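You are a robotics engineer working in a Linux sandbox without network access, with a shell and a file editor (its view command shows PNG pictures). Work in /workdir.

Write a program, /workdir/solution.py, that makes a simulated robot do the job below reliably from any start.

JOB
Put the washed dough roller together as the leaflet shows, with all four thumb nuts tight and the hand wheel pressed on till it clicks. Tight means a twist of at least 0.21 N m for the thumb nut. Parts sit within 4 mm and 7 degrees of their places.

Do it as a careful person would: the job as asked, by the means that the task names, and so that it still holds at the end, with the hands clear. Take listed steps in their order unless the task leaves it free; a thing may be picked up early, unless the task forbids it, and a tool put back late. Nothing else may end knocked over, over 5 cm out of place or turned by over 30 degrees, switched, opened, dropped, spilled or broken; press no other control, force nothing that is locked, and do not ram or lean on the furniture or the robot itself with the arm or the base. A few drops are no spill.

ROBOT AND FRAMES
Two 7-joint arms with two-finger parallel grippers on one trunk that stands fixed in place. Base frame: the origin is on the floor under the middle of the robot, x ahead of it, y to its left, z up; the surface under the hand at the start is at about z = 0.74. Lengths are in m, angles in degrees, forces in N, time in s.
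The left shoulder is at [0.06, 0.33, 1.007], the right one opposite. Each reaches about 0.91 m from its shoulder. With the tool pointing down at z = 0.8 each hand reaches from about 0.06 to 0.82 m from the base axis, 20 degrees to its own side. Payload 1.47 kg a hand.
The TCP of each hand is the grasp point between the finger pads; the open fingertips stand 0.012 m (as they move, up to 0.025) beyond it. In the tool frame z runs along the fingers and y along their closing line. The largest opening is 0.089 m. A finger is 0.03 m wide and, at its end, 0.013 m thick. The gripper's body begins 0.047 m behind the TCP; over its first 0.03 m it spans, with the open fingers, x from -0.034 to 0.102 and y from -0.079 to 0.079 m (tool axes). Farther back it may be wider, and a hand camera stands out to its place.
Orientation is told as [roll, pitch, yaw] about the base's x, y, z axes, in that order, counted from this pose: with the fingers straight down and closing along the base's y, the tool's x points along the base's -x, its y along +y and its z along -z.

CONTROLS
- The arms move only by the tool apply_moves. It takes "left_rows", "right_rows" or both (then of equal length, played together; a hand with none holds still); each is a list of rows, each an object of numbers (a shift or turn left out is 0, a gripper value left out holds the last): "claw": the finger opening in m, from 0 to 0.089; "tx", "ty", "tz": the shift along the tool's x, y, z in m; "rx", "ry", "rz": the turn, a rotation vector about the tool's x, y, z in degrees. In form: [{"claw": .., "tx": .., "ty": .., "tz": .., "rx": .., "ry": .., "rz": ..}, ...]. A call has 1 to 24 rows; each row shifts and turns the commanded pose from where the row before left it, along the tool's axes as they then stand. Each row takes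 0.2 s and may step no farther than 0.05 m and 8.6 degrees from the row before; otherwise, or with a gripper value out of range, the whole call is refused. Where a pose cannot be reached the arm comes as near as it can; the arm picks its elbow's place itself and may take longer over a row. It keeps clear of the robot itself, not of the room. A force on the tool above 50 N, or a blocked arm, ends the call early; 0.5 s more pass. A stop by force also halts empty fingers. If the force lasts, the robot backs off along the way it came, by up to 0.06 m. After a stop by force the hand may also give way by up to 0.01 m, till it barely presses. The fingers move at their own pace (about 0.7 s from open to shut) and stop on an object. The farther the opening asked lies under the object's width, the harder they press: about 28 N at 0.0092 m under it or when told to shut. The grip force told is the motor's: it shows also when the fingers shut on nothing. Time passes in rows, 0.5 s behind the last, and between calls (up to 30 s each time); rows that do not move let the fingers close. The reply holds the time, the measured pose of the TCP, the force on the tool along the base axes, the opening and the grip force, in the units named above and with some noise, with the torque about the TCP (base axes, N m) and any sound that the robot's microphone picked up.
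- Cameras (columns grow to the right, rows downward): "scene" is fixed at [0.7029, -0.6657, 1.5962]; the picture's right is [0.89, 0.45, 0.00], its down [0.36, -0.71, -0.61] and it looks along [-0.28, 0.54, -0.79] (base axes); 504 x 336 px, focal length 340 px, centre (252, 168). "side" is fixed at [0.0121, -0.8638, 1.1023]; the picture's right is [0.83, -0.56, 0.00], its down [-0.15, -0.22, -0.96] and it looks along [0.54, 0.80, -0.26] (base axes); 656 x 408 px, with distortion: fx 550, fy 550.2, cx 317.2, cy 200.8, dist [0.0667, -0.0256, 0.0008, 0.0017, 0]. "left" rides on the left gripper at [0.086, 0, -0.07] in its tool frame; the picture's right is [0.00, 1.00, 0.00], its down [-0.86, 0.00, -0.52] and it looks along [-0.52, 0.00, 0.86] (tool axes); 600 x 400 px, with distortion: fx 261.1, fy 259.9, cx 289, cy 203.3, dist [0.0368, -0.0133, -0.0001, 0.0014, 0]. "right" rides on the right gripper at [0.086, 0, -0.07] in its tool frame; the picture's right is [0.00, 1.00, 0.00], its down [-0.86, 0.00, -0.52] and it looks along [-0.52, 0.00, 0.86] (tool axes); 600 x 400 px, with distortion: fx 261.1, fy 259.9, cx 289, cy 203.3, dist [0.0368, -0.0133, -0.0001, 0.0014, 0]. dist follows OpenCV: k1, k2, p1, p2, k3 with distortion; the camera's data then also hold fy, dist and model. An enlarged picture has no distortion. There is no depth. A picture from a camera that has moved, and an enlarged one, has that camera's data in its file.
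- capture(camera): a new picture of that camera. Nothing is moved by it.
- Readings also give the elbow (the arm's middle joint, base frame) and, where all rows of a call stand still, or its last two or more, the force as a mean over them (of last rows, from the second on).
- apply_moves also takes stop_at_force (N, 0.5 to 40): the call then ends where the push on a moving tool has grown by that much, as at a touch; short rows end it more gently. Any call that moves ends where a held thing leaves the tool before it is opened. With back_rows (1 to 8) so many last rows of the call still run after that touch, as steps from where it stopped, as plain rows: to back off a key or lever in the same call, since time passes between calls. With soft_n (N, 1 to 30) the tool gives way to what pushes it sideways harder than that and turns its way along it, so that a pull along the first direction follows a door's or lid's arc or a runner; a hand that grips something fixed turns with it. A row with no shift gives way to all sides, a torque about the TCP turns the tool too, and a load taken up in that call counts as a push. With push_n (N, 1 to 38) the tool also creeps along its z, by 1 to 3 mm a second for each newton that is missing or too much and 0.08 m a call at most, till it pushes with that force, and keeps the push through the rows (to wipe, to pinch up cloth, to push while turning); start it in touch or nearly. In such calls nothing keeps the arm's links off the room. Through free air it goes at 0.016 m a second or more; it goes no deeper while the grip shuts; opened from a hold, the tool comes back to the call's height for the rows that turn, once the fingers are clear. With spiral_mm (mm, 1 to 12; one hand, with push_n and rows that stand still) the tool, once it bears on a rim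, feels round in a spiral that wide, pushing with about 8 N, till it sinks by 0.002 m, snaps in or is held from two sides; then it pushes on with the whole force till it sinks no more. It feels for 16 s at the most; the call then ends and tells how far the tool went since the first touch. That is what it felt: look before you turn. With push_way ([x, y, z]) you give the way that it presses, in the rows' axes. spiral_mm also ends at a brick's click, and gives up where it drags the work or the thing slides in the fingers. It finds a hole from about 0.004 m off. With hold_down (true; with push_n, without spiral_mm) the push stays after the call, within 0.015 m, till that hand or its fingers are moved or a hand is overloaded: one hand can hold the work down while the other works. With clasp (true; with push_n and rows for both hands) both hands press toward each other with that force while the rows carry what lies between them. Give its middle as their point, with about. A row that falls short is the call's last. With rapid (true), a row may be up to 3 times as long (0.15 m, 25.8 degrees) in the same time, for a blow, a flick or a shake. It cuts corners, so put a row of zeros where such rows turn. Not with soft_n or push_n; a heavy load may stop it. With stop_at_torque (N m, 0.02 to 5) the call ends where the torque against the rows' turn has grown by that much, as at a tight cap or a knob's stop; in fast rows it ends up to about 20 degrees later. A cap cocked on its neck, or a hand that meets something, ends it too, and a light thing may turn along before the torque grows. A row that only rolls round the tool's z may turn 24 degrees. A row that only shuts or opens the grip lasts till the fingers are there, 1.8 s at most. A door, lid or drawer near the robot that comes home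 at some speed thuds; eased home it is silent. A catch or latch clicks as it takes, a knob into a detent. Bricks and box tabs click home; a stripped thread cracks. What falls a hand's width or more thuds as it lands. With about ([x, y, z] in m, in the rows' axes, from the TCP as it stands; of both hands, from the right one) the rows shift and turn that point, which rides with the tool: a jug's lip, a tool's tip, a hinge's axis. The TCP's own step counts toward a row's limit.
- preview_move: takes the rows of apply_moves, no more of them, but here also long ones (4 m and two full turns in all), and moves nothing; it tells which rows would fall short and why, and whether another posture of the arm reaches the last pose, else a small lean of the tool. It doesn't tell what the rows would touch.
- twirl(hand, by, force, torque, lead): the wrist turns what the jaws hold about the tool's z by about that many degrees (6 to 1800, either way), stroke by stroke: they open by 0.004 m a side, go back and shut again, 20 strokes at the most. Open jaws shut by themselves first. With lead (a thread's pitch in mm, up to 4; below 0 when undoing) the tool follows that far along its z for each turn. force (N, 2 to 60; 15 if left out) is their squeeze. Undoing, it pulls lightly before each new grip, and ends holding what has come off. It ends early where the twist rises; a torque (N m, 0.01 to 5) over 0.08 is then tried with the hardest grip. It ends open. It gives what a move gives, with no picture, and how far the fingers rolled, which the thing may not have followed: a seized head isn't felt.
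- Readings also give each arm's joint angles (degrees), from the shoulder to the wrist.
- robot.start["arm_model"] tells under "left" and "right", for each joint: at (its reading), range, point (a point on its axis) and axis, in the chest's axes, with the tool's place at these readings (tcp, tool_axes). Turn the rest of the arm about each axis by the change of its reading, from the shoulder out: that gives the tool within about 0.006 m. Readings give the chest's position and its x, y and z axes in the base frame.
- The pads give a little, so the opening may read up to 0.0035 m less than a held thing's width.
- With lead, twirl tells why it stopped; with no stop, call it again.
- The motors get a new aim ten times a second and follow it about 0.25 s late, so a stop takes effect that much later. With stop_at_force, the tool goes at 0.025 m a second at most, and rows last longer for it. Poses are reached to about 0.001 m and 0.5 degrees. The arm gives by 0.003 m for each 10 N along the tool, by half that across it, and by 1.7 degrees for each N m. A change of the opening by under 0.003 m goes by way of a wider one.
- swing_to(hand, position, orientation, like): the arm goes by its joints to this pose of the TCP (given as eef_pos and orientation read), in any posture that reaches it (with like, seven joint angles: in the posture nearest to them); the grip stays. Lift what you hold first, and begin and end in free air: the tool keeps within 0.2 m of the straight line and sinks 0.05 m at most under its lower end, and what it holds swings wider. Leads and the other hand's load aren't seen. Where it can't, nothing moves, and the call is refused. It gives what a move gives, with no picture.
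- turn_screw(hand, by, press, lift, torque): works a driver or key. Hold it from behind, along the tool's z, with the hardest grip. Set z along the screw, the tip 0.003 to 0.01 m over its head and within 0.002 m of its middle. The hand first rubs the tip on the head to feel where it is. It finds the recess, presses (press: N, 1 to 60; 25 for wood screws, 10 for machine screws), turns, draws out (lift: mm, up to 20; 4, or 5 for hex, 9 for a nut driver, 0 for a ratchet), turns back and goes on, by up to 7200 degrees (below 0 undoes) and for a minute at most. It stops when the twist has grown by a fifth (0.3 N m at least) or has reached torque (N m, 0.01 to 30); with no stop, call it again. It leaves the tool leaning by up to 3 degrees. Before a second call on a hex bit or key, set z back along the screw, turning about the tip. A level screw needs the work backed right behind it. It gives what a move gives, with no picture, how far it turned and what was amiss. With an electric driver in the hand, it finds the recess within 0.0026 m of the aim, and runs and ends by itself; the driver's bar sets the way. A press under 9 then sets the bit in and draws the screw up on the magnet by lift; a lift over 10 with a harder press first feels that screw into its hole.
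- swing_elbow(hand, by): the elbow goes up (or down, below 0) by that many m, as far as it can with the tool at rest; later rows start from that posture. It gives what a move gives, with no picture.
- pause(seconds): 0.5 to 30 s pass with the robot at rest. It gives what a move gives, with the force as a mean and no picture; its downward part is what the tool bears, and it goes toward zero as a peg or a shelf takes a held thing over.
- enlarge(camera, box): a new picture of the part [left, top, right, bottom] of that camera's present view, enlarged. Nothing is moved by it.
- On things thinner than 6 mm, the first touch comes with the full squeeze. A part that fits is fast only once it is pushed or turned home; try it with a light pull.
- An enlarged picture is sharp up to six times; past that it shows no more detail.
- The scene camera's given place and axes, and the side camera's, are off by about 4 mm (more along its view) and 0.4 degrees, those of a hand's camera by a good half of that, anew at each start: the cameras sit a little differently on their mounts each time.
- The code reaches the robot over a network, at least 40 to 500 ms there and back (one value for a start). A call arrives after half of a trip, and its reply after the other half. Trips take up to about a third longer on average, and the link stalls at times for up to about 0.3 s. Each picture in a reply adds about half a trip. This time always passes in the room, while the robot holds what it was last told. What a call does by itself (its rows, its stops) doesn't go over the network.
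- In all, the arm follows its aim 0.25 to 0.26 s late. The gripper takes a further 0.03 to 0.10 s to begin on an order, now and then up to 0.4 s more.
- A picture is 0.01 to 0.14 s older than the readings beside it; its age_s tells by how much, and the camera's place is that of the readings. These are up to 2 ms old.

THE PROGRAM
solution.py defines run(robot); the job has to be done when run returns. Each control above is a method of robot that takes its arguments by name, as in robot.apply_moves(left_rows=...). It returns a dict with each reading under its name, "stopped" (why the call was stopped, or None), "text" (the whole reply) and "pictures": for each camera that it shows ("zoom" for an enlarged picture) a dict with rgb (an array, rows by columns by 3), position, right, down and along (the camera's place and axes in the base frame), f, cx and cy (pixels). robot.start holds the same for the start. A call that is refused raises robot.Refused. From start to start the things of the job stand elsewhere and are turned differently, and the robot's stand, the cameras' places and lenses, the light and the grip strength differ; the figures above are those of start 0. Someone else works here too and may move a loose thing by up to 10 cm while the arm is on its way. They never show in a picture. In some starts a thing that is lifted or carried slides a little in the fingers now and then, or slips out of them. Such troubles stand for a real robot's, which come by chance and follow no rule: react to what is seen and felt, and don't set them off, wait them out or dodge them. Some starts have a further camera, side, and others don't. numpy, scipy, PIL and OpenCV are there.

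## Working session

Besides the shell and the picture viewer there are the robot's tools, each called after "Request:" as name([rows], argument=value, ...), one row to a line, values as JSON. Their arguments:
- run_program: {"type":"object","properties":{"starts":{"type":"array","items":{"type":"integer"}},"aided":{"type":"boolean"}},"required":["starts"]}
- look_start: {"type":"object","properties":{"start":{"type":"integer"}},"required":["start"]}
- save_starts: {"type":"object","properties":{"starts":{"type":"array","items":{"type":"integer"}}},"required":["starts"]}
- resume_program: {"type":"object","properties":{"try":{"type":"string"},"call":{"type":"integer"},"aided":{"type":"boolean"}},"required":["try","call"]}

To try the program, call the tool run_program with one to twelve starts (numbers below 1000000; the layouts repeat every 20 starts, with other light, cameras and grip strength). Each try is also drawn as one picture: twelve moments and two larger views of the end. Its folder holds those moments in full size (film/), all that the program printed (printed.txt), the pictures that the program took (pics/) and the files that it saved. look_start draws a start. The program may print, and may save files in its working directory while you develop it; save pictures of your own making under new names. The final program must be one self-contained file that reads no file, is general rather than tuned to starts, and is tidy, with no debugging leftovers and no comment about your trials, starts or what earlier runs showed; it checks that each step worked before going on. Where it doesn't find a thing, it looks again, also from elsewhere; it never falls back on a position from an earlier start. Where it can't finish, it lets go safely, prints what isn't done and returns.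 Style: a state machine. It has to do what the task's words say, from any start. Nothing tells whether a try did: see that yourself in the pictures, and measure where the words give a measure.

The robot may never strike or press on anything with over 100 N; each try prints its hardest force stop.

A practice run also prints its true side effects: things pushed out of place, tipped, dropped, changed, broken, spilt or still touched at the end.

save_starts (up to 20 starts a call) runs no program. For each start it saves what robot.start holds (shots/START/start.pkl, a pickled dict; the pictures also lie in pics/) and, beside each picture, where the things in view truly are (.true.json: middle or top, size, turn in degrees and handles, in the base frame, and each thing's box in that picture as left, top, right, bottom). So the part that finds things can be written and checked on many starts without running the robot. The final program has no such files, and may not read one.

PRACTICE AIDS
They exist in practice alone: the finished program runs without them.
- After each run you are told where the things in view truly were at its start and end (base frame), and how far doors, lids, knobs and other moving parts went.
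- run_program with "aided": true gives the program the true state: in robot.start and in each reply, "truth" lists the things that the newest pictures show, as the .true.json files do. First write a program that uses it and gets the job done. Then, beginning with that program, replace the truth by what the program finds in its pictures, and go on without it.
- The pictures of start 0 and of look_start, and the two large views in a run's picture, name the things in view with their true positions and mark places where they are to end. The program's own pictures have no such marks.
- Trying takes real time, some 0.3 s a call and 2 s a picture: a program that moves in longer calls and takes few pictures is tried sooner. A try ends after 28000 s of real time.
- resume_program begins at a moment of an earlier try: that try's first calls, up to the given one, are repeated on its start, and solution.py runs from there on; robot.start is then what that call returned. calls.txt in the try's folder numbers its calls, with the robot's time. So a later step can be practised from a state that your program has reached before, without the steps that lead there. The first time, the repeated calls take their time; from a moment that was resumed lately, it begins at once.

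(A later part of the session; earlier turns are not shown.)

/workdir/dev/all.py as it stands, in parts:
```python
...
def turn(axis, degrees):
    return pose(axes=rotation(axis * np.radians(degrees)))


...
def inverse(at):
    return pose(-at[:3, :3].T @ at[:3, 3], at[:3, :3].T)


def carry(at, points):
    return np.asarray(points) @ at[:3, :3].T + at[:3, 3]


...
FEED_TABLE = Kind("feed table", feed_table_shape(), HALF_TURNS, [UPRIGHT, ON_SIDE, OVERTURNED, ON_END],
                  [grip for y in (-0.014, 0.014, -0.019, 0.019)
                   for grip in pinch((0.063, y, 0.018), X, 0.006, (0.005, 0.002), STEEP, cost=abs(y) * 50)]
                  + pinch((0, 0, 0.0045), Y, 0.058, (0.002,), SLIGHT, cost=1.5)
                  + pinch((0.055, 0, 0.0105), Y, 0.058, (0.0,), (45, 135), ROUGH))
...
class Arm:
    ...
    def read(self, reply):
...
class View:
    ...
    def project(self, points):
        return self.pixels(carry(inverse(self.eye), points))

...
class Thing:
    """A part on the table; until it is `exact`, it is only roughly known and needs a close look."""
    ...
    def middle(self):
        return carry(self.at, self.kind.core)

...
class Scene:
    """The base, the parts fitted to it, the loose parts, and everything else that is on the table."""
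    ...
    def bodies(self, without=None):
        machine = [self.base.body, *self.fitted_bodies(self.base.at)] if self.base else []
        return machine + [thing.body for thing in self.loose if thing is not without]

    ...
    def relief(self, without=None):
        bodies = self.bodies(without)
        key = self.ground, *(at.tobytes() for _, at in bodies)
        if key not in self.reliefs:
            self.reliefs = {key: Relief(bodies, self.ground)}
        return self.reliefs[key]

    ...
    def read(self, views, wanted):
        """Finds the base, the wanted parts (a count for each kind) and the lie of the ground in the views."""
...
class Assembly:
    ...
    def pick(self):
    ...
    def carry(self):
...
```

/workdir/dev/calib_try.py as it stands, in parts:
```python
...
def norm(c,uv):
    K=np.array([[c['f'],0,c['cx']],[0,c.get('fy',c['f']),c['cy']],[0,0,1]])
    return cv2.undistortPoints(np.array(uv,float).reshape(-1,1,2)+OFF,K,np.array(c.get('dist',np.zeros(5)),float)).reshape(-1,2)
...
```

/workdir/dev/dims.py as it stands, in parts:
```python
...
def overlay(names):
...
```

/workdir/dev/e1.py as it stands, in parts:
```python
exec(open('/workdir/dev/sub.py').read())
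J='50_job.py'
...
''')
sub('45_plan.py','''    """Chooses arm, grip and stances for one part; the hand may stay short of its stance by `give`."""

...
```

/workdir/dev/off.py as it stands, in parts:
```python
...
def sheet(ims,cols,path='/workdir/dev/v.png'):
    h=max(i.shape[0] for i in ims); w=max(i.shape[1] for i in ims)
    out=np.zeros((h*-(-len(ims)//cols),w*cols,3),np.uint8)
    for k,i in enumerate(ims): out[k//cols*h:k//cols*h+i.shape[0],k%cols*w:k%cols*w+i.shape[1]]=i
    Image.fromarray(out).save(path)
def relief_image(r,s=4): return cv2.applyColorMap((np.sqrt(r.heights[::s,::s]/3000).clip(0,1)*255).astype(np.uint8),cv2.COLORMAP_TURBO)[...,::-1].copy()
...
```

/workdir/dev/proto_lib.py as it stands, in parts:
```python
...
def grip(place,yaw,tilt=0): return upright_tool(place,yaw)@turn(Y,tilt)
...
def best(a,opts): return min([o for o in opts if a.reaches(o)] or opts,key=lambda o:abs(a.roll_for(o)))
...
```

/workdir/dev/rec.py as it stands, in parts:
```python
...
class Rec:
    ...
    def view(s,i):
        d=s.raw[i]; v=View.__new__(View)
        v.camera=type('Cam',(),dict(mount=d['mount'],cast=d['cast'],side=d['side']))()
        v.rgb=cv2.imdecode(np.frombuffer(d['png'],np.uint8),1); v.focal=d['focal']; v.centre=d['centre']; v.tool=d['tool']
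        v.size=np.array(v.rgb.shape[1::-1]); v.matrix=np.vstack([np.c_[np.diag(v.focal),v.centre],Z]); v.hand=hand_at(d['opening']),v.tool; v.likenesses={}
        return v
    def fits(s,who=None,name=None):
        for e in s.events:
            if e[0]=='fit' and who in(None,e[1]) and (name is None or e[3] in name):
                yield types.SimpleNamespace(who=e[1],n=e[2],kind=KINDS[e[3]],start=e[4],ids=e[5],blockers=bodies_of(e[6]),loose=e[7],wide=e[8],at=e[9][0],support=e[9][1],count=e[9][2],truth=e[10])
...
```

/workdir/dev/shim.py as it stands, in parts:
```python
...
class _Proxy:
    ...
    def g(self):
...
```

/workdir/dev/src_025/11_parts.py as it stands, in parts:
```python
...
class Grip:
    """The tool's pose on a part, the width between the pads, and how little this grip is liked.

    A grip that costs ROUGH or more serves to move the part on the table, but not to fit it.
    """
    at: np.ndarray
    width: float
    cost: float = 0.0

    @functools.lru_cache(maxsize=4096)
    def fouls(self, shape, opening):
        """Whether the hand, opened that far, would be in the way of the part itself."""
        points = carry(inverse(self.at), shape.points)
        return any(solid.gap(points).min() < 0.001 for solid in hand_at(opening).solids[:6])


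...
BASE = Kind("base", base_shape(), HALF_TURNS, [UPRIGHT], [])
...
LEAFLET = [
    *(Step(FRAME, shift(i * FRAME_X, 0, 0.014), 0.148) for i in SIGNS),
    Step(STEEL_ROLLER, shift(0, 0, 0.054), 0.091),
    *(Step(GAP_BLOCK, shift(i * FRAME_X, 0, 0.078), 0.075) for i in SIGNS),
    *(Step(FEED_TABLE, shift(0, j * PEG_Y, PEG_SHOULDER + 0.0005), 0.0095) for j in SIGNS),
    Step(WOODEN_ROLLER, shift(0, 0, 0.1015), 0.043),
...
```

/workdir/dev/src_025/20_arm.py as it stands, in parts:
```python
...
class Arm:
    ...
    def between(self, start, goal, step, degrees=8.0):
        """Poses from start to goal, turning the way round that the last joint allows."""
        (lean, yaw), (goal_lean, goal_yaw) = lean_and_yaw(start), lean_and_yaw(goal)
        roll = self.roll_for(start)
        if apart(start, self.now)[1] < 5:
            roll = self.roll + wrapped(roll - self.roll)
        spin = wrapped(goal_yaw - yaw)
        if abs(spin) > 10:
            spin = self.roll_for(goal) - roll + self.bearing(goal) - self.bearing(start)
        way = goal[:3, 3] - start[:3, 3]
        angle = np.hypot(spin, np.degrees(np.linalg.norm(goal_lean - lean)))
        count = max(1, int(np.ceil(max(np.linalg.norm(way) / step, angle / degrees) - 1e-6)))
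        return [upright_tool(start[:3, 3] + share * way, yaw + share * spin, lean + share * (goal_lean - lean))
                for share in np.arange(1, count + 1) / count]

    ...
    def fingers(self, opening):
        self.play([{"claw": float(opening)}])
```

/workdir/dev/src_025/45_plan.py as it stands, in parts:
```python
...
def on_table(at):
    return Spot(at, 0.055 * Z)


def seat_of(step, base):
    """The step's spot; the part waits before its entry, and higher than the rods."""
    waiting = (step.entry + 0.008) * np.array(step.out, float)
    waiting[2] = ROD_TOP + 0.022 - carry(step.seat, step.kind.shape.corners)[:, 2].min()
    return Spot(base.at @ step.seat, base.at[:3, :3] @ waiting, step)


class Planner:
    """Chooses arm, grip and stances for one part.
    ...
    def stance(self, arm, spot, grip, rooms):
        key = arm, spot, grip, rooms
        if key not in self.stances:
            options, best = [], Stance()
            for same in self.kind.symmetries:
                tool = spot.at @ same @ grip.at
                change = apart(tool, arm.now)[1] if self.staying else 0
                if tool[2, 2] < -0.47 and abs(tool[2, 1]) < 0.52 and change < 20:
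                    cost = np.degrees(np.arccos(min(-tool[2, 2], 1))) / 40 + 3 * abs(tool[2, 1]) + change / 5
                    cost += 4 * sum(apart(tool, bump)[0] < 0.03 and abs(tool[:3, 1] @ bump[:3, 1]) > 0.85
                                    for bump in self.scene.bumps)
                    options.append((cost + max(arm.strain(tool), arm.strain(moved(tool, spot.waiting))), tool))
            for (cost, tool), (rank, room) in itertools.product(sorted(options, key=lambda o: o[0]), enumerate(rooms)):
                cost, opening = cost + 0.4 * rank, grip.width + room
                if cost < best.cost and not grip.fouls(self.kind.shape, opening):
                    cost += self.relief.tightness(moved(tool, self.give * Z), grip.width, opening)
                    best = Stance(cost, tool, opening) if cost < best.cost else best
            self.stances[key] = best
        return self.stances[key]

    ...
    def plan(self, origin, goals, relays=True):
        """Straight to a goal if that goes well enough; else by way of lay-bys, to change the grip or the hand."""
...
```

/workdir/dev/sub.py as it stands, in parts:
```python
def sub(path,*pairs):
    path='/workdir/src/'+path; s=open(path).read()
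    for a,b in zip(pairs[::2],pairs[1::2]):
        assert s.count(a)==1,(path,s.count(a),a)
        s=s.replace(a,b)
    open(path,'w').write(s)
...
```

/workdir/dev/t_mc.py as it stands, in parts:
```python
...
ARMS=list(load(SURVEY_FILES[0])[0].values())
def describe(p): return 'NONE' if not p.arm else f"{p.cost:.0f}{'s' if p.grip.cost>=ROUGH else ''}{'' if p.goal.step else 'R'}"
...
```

View /workdir/runs/026_start120/film.png

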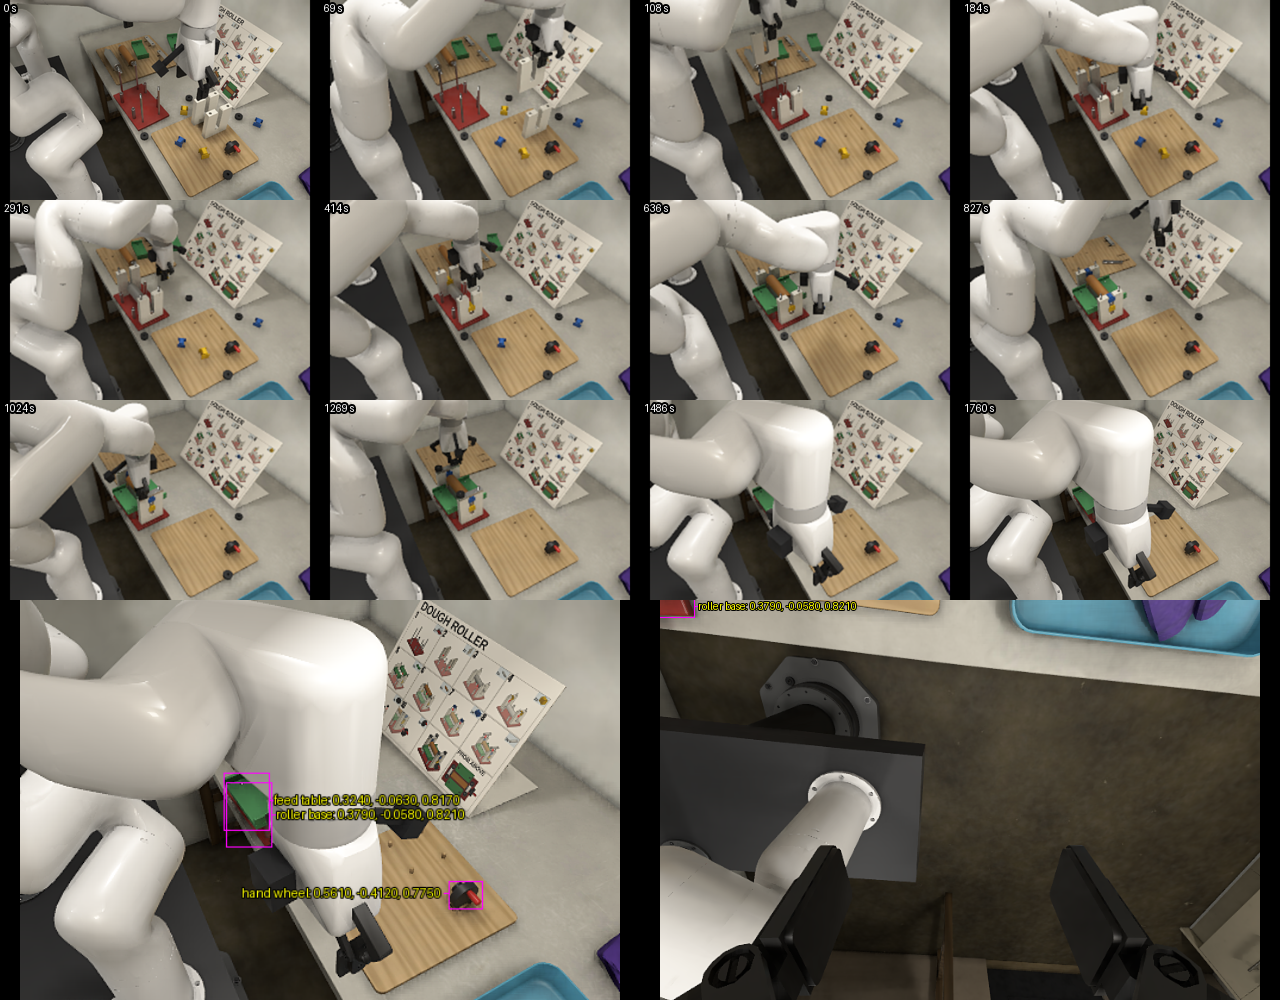

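```bash
cd /workdir; grep -n "plan \|TROUBLE pick" -A0 runs/026_start130/log.txt | tail -13 | cut -c1-200; grep -B1 "TROUBLE pick" runs/026_start130/log.txt | grep "#" | grep -v TROUBLE | cut -c1-260; cat > /tmp/a.py <<'E'
exec(open('/workdir/dev/rec.py').read())
r=Rec('026_start130'); fs=[f for f in r.fits('pick') if f.kind is FEED_TABLE and len(f.ids)==1]
ims=[overlay(r.view(f.ids[0]),[(FEED_TABLE.shape,f.at)]) for f in fs[1:7]]+[r.view(85).rgb,r.view(86).rgb]
sheet(ims,3)
E
python /tmp/a.py
```

```text
527:  880.8  1410 #471 TROUBLE pick Trouble('the fingers met something on their way to the feed table')
--
552:  938.1  1500 #501   plan right cost 39.1 grip p[ 63.   -0.7 -22.4] z[0.  0.7 0.7] w0.006 open 0.024 pick 21.6 goal ('RELAY', array([ 531., -286.,  778.])) 6.2s
--
561:  951.5  1515 #507 TROUBLE pick Trouble('the fingers met something on their way to the feed table')
--
584: 1014.5  1610 #534   plan right cost 39.1 grip p[ 63.   -0.7 -22.4] z[0.  0.7 0.7] w0.006 open 0.024 pick 21.6 goal ('RELAY', array([ 531., -286.,  778.])) 6.8s
--
609: 1068.4  1680 #561   plan right cost 39.1 grip p[ 63.   -0.7 -22.4] z[0.  0.7 0.7] w0.006 open 0.024 pick 21.6 goal ('RELAY', array([ 531., -286.,  778.])) 6.9s
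--
634: 1125.7  1767 #588   plan right cost 39.1 grip p[ 63.   -0.7 -22.4] z[0.  0.7 0.7] w0.006 open 0.024 pick 21.6 goal ('RELAY', array([ 531., -286.,  778.])) 6.8s
--
659: 1192.9  1867 #615   plan right cost 39.1 grip p[ 63.   -0.7 -22.4] z[0.  0.7 0.7] w0.006 open 0.024 pick 21.6 goal ('RELAY', array([ 531., -286.,  778.])) 6.9s
  604.7   934 #338      r 8r {'stop_at_force': 5} p[473.9 251.8 804.1] o[  -6.9   54.8 -160.5] F[-1.8 -1.4  4.5] T[0.03, -0.02, 0.01] w24.5 e[ -1.3  -4.2 101.2] stopped in row 8 (right hand): the force on the tool changed by as much as was asked; the commanded
  669.9  1031 #370      l 8r {'stop_at_force': 5} p[510.3 267.7 810.1] o[  -4.2  -19.5 -153.2] F[1.8 1.8 4.9] T[0.01, 0.01, 0.01] w23.8 e[ 22.6  31.3 125.5] stopped in row 8 (left hand): the force on the tool changed by as much as was asked; the commanded pose
  734.5  1127 #403      l 8r {'stop_at_force': 5} p[475.2 251.7 804.6] o[  -6.8   53.7 -162.2] F[-1.3 -0.   4.2] T[0.02, -0.02, -0.01] w23.7 e[ 13.7  30.3 129.3] stopped in row 8 (left hand): the force on the tool changed by as much as was asked; the commanded
  811.9  1265 #437      l 6r {'stop_at_force': 5} p[510.  267.6 808.4] o[  -5.8  -50.  -149.8] F[ 0.3 -0.3  1.4] T[0.04, -0.01, 0.01] w24.5 e[ 31.2  33.6 116.6] stopped in row 4 (left hand): the force on the tool changed by as much as was asked; the commanded 
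  880.8  1410 #471      l 5r {'stop_at_force': 5} p[506.4 265.  810.2] o[  -4.9  -35.2 -151.7] F[0.2 0.1 1.3] T[-0.02, 0.03, 0.01] w23.6 e[ 27.1  32.7 121.7] stopped in row 3 (left hand): the force on the tool changed by as much as was asked; the commanded pos
  951.5  1515 #507      r 6r {'stop_at_force': 5} p[494.4 257.8 807.6] o[  -7.3   53.9 -161.4] F[-0.5 -0.9  1.5] T[-0.02, 0.0, -0.01] w23.4 e[  0.9  -4.  102.2] stopped in row 5 (right hand): the force on the tool changed by as much as was asked; the commanded
```

View /workdir/dev/v.png

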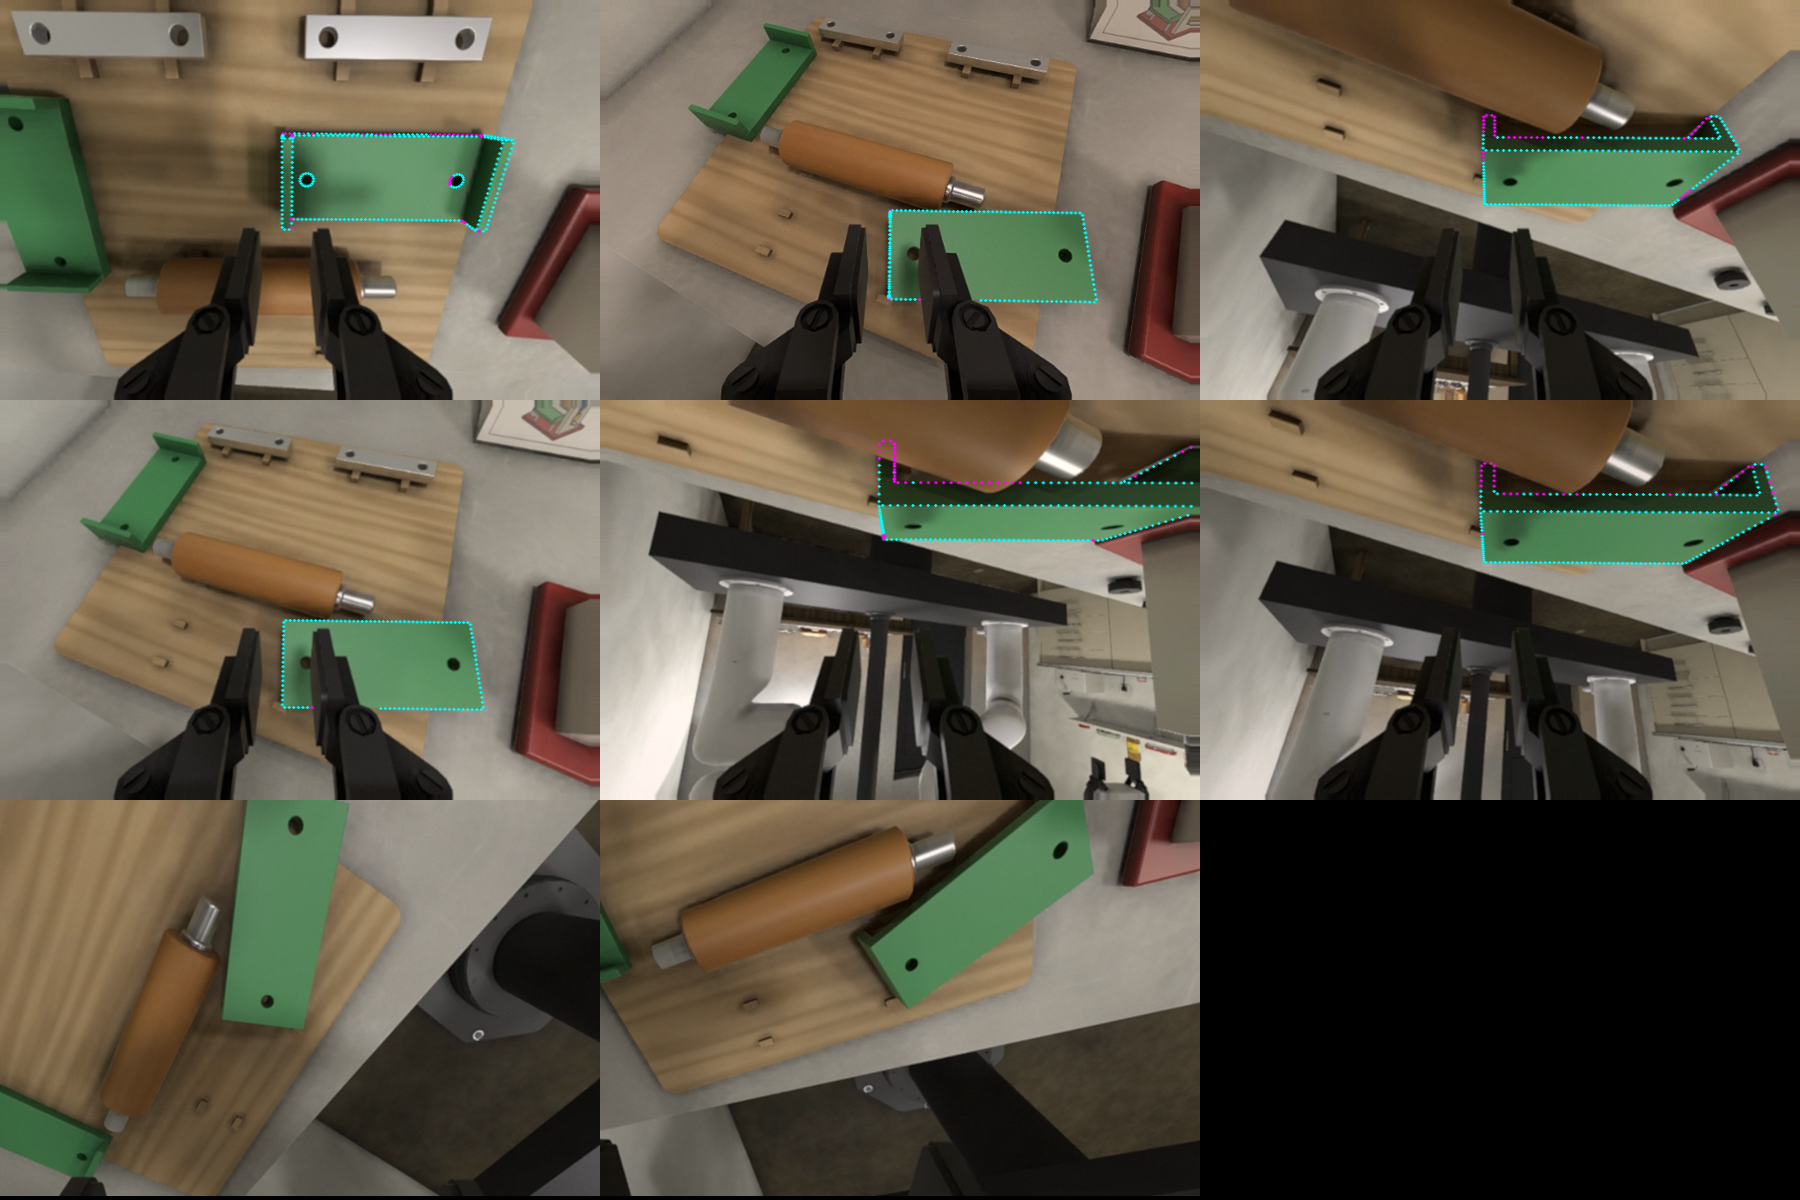

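```bash
cd /workdir; cat > /tmp/e.py <<'E'
exec(open('/workdir/dev/sub.py').read())
sub('20_arm.py','''        angle = np.hypot(spin, np.degrees(np.linalg.norm(goal_lean - lean)))
''','''        angle = np.hypot(spin, np.degrees(np.linalg.norm(goal_lean - lean)))
        angle *= np.sqrt(1 + np.linalg.norm([lean, goal_lean], axis=1).max() / 2)
''')
sub('11_parts.py','''    @functools.lru_cache(maxsize=4096)
    def fouls(self, shape, opening):
        """Whether the hand, opened that far, would be in the way of the part itself."""
        points = carry(inverse(self.at), shape.points)
''','''    @functools.lru_cache(maxsize=8192)
    def fouls(self, shape, opening, slant):
        """Whether the hand, opened that far, would meet the part itself; it comes in at a slant to its fingers."""
        points = carry(inverse(self.at), shape.points)
        points = np.vstack([points + away * turn(Y, slant)[:3, 2] for away in (0, 0.01, 0.025)])
''')
sub('45_plan.py','''                if cost < best.cost and not grip.fouls(self.kind.shape, opening):
''','''                slant = round(np.degrees(np.arctan2(-tool[2, 0], -tool[2, 2])), -1)
                if cost < best.cost and not grip.fouls(self.kind.shape, opening, slant):
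''')
E
python /tmp/e.py; cat > dev/t_replan.py <<'E'
"""t_replan.py RUN surveyIndex kindprefix : planner on a recorded scene"""
__name__='x'; exec(open('/workdir/dev/t_mc.py').read())
def scene_at(run,k):
    r=Rec(run); e=[e for e in r.events if e[0]=='survey'][k]; g=[e for e in r.events if e[0]=='ground'][k]; l=[e for e in r.events if e[0]=='loose'][k]
    s=Scene(); s.ground.heights[:]=cv2.imdecode(np.frombuffer(g[1],np.uint8),-1).view(np.int16); s.front=g[2]
    s.base=Thing(BASE,e[4]); s.fitted=[LEAFLET[i] for i in e[5]]; s.loose=[Thing(KINDS[n],a,x) for n,a,x in l[1]]
    return r,s,e
if len(sys.argv)>3:
    r,s,e=scene_at(sys.argv[1],int(sys.argv[2]))
    part=min([t for t in s.loose if t.kind.name.startswith(sys.argv[3])],key=lambda t:np.linalg.norm(t.middle-s.base.middle))
    t0=time.time(); pl=Planner(ARMS,s,part); p=pl.plan(on_table(part.at),[seat_of(st,s.base) for st in LEAFLET if st not in s.fitted and st.kind is part.kind])
    print(part.middle,part.at[:3,:3].round(2).tolist(),describe(p),p.arm and (p.arm.side,p.grip.width,p.grip.at[:3,3],p.pick.tool[:3,2],p.pick.cost),'%.1f s'%(time.time()-t0))
    im=relief_image(s.relief(),2); v=min([r.view(i) for i in e[2]],key=lambda v:np.linalg.norm(v.project(part.middle[None])[0]-v.size/2))
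    sheet([np.ascontiguousarray(im[::-1,::-1].transpose(1,0,2)),overlay(v,s.bodies())],2)
E
python dev/t_replan.py 026_start130 2 feed;  python dev/t_replan.py 026_start124 -1 "top bar"; grep " plan \|preview" runs/026_start124/log.txt | tail -5 | cut -c1-300
```

```text
[0.64 0.24 0.76] [[-0.09, -1.0, 0.01], [1.0, -0.09, 0.0], [-0.0, 0.01, 1.0]] 2 ('left', 0.006, array([0.06, 0.02, 0.04]), array([ 0.17,  0.01, -0.99]), np.float64(0.24511707368704358)) 0.2 s
[0.64 0.13 0.75] [[-0.98, -0.2, -0.09], [0.2, -0.98, 0.01], [-0.09, -0.01, 1.0]] NONE None 4.1 s
 1376.1  1956 #633   plan left cost 0.6 grip p[ 0.  0. 22.] z[ 0.  0. -1.] w0.02 open 0.038 pick 0.6 goal [-85.   0. 142.] 1.3s
 1432.1  2021 #659   plan left cost 0.6 grip p[ 0.  0. 22.] z[ 0.  0. -1.] w0.02 open 0.038 pick 0.6 goal [-85.   0. 142.] 1.6s
 1489.3  2083 #685   plan left cost 0.6 grip p[ 0.  0. 22.] z[ 0.  0. -1.] w0.02 open 0.038 pick 0.6 goal [-85.   0. 142.] 1.2s
 1546.0  2139 #711   plan left cost 0.6 grip p[ 0.  0. 22.] z[ 0.  0. -1.] w0.02 open 0.038 pick 0.6 goal [-85.   0. 142.] 1.2s
 1601.5  2221 #737   plan left cost 0.6 grip p[ 0.  0. 22.] z[ 0.  0. -1.] w0.02 open 0.038 pick 0.6 goal [-85.   0. 142.] 1.2s
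```

View /workdir/dev/v.png

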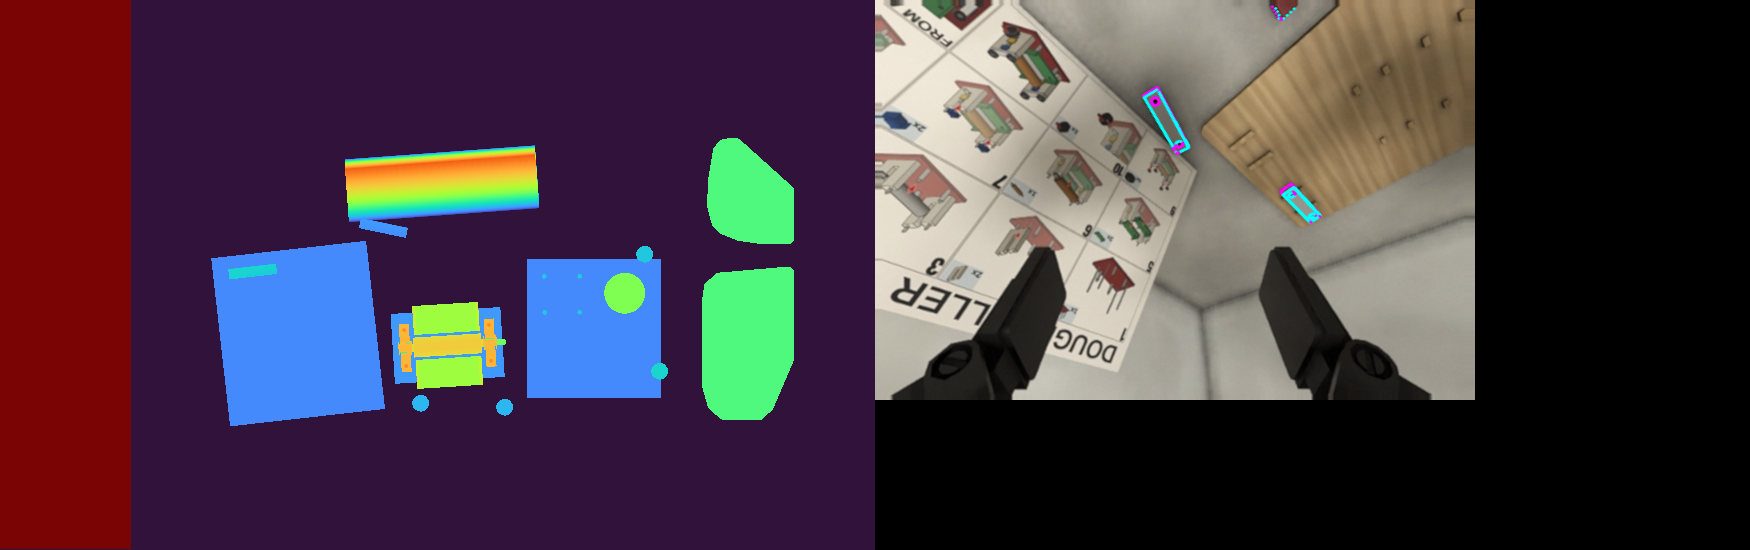

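```bash
cd /workdir && ls && wc -l src/*.py && ls dev && cat build.sh
```

```text
__pycache__
build.sh
dev
pics
runs
shots
solution.py
src
start0
   112 src/00_head.py
   130 src/10_shapes.py
   287 src/11_parts.py
   176 src/20_arm.py
   136 src/30_camera.py
   195 src/32_fit.py
   208 src/34_find.py
    69 src/36_relief.py
   215 src/40_scene.py
   140 src/45_plan.py
   522 src/50_job.py
  2190 total
all.py
brief.py
calib_try.py
cfgA.py
cfgB.py
collect.py
collect_drops.py
dims.py
dims_state.pkl
drops.py
e1.py
lg.sh
lib0.py
lib1.py
mos.py
off.py
p1.py
p2.py
p3.py
p4.py
p5.py
p6.py
proto_lib.py
rec.py
s7
shim.py
show.py
slides.py
src_018
src_022
src_025
src_v0
stack.py
sub.py
surveys.py
t1.py
t2.py
t3.py
t4.py
t5.py
t_block.py
t_cal.py
t_cal2.py
t_chart.py
t_d.py
t_drop0.py
t_drop1.py
t_drop2.py
t_drop3.py
t_find.py
t_later.py
t_leaf.py
t_lean.py
t_lean2.py
t_lean3.py
t_m.py
t_mc.py
t_nut.py
t_or.py
t_plan.py
t_plan2.py
t_replan.py
t_scene.py
t_scene2.py
t_show.py
t_small.py
t_sup.py
t_sup2.py
t_sw.py
t_sw2.py
t_z.py
tile.py
tile_left0.png
tile_left1.png
tile_right0.png
tile_right1.png
tile_scene0.png
tile_scene1.png
times.py
v.png
v0.png
v5.png
#!/bin/bash
# build.sh [extra files...] : src/*.py (+ extras) -> solution.py
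cd /workdir; cat src/[0-9]*.py "$@" > solution.py; python -m py_compile solution.py && wc -l solution.py
```

```bash
cd /workdir && cat src/45_plan.py
```

```text
# ------------------------------------------------------------------ planning

PICK_ROOM, RELEASE_ROOM = (0.018, 0.011, 0.006), (0.009, 0.005)


@dataclass(eq=False)
class Spot:
    """A pose that a part is taken from or brought to, and where, from there, it waits on the way."""
    at: np.ndarray
    waiting: np.ndarray
    step: Step = None


@dataclass
class Stance:
    """How a hand stands at a spot, and how far its fingers open there."""
    cost: float = np.inf
    tool: np.ndarray = None
    opening: float = 0.0


@dataclass
class Plan:
    cost: float = np.inf
    arm: Arm = None
    grip: Grip = None
    pick: Stance = None
    goal: Spot = None


def on_table(at):
    return Spot(at, 0.055 * Z)


def seat_of(step, base):
    """The step's spot; the part waits before its entry, and higher than the rods."""
    waiting = (step.entry + 0.008) * np.array(step.out, float)
    waiting[2] = ROD_TOP + 0.022 - carry(step.seat, step.kind.shape.corners)[:, 2].min()
    return Spot(base.at @ step.seat, base.at[:3, :3] @ waiting, step)


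class Planner:
    """Chooses arm, grip and stances for one part.

    The hand may stay short of its stance by `give`; if it is `staying`, it keeps to its present orientation.
    """

    def __init__(self, arms, scene, part, give=0.0, staying=False):
        self.arms, self.scene, self.kind, self.give, self.staying = arms, scene, part.kind, give, staying
        self.relief, self.stances = scene.relief(part), {}

    def stance(self, arm, spot, grip, rooms):
        key = arm, spot, grip, rooms
        if key not in self.stances:
            options, best = [], Stance()
            for same in self.kind.symmetries:
                tool = spot.at @ same @ grip.at
                change = apart(tool, arm.now)[1] if self.staying else 0
                if tool[2, 2] < -0.47 and abs(tool[2, 1]) < 0.52 and change < 20:
                    cost = np.degrees(np.arccos(min(-tool[2, 2], 1))) / 40 + 3 * abs(tool[2, 1]) + change / 5
                    cost += 4 * sum(apart(tool, bump)[0] < 0.03 and abs(tool[:3, 1] @ bump[:3, 1]) > 0.85
                                    for bump in self.scene.bumps)
                    options.append((cost + max(arm.strain(tool), arm.strain(moved(tool, spot.waiting))), tool))
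            for (cost, tool), (rank, room) in itertools.product(sorted(options, key=lambda o: o[0]), enumerate(rooms)):
                cost, opening = cost + 0.4 * rank, grip.width + room
                slant = round(np.degrees(np.arctan2(-tool[2, 0], -tool[2, 2])), -1)
                if cost < best.cost and not grip.fouls(self.kind.shape, opening, slant):
                    cost += self.relief.tightness(moved(tool, self.give * Z), grip.width, opening)
                    best = Stance(cost, tool, opening) if cost < best.cost else best
            self.stances[key] = best
        return self.stances[key]

    def direct(self, origin, goals, grips=None):
        """The best way to bring the part to a goal in one grip; `goals` gives the cost that follows each."""
        best, least = Plan(), min(goals.values(), default=np.inf)
        for grip, arm in itertools.product(sorted(grips or self.kind.grips, key=lambda grip: grip.cost), self.arms):
            if grip.cost + least >= best.cost:
                break
            pick = self.stance(arm, origin, grip, PICK_ROOM)
            for goal, onward in goals.items():
                cost = grip.cost + pick.cost + onward
                if cost < best.cost and not (goal.step and grip.cost >= ROUGH):
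                    cost += self.stance(arm, goal, grip, RELEASE_ROOM).cost
                    best = Plan(cost, arm, grip, pick, goal) if cost < best.cost else best
        return best

    def lay_bys(self):
        """Spots on open ground where the part can be set down; a roller would roll off them."""
        shape, spots = self.kind.shape, []
        for place in () if self.kind.rolls else self.scene.clearings(self.arms, np.linalg.norm(shape.half)):
            for turned in products(turns(Z, 45), self.kind.rests):
                at = self.relief.rested(shape, moved(turned, np.r_[place, TABLE] - carry(turned, shape.middle)))
                points = carry(at, shape.points)
                level = abs(points[:, 2].min() - TABLE - self.relief.lift(np.r_[place, TABLE][None])) < 0.001
                new = all(max(apart(at @ same, spot.at)) > 0.05 for spot in spots[-24:] for same in self.kind.symmetries)
                if level and new and self.relief.lift(points, 0.009) < 0.001 and points[:, 0].min() > self.scene.front:
                    spots.append(on_table(at))
        return spots

    def plan(self, origin, goals, relays=True):
        """Straight to a goal if that goes well enough; else by way of lay-bys, to change the grip or the hand."""
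        goals, spots = dict.fromkeys(goals, 0.0), []
        best = self.direct(origin, goals)
        for bearable in (9, 24, 45) if relays else ():
            if best.cost > bearable:
                spots = spots or self.lay_bys()
                goals = {**goals, **{spot: 3 + self.direct(spot, goals).cost for spot in spots}}
                best = self.direct(origin, goals)
        return best if best.arm else self.direct(origin, goals, self.kind.spare_grips)


def has_room(arm, tool, relief):
    """Whether the arm can hold its hand there, well clear of everything."""
    return arm.strain(tool) < np.inf and relief.lift(carry(tool, hand_skin(hand_at(WIDEST))[1][::4]), 0.02) < -0.02


def vantages(arm, thing, scene, count, avoid=()):
    """Tool poses from which the hand camera has a good look at the thing, each from another side."""
    relief, blockers = scene.relief(), scene.bodies(thing)
    probes = carry(thing.at, thing.kind.shape.points[::len(thing.kind.shape.points) // 30])
    options = []
    for off, ahead, aside in itertools.product(range(-120, 121, 40), (25, 6), (-26, -13, 0, 13, 26)):
        tool = looking_at(thing.middle, arm.bearing(thing.at) + 180 + off, 0.29, 0, ahead, aside)
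        if has_room(arm, tool, relief):
            eye = carry(tool, CAMERA_MOUNT[:3, 3])
            way = unit(thing.middle - eye)
            hidden = 1 - in_sight(eye, probes, blockers).mean()
            options.append((4 * hidden + 3 * (1 + way[2]) + 0.3 * arm.strain(tool), tool, way))
    chosen, ways, last = [], [unit(thing.middle - view.eye[:3, 3]) for view in avoid], arm.now
    for _ in range(count if options else 0):
        def cost(option):
            angle = min([np.degrees(np.arccos(min(option[2] @ other, 1))) for other in ways] + [32])
            trip = np.linalg.norm(option[1][:3, 3] - last[:3, 3]) + abs(arm.roll_for(option[1]) - arm.roll_for(last)) / 250
            return option[0] + trip - angle / 12
        _, last, way = min(options, key=cost)
        chosen.append(last)
        ways.append(way)
    return chosen
```

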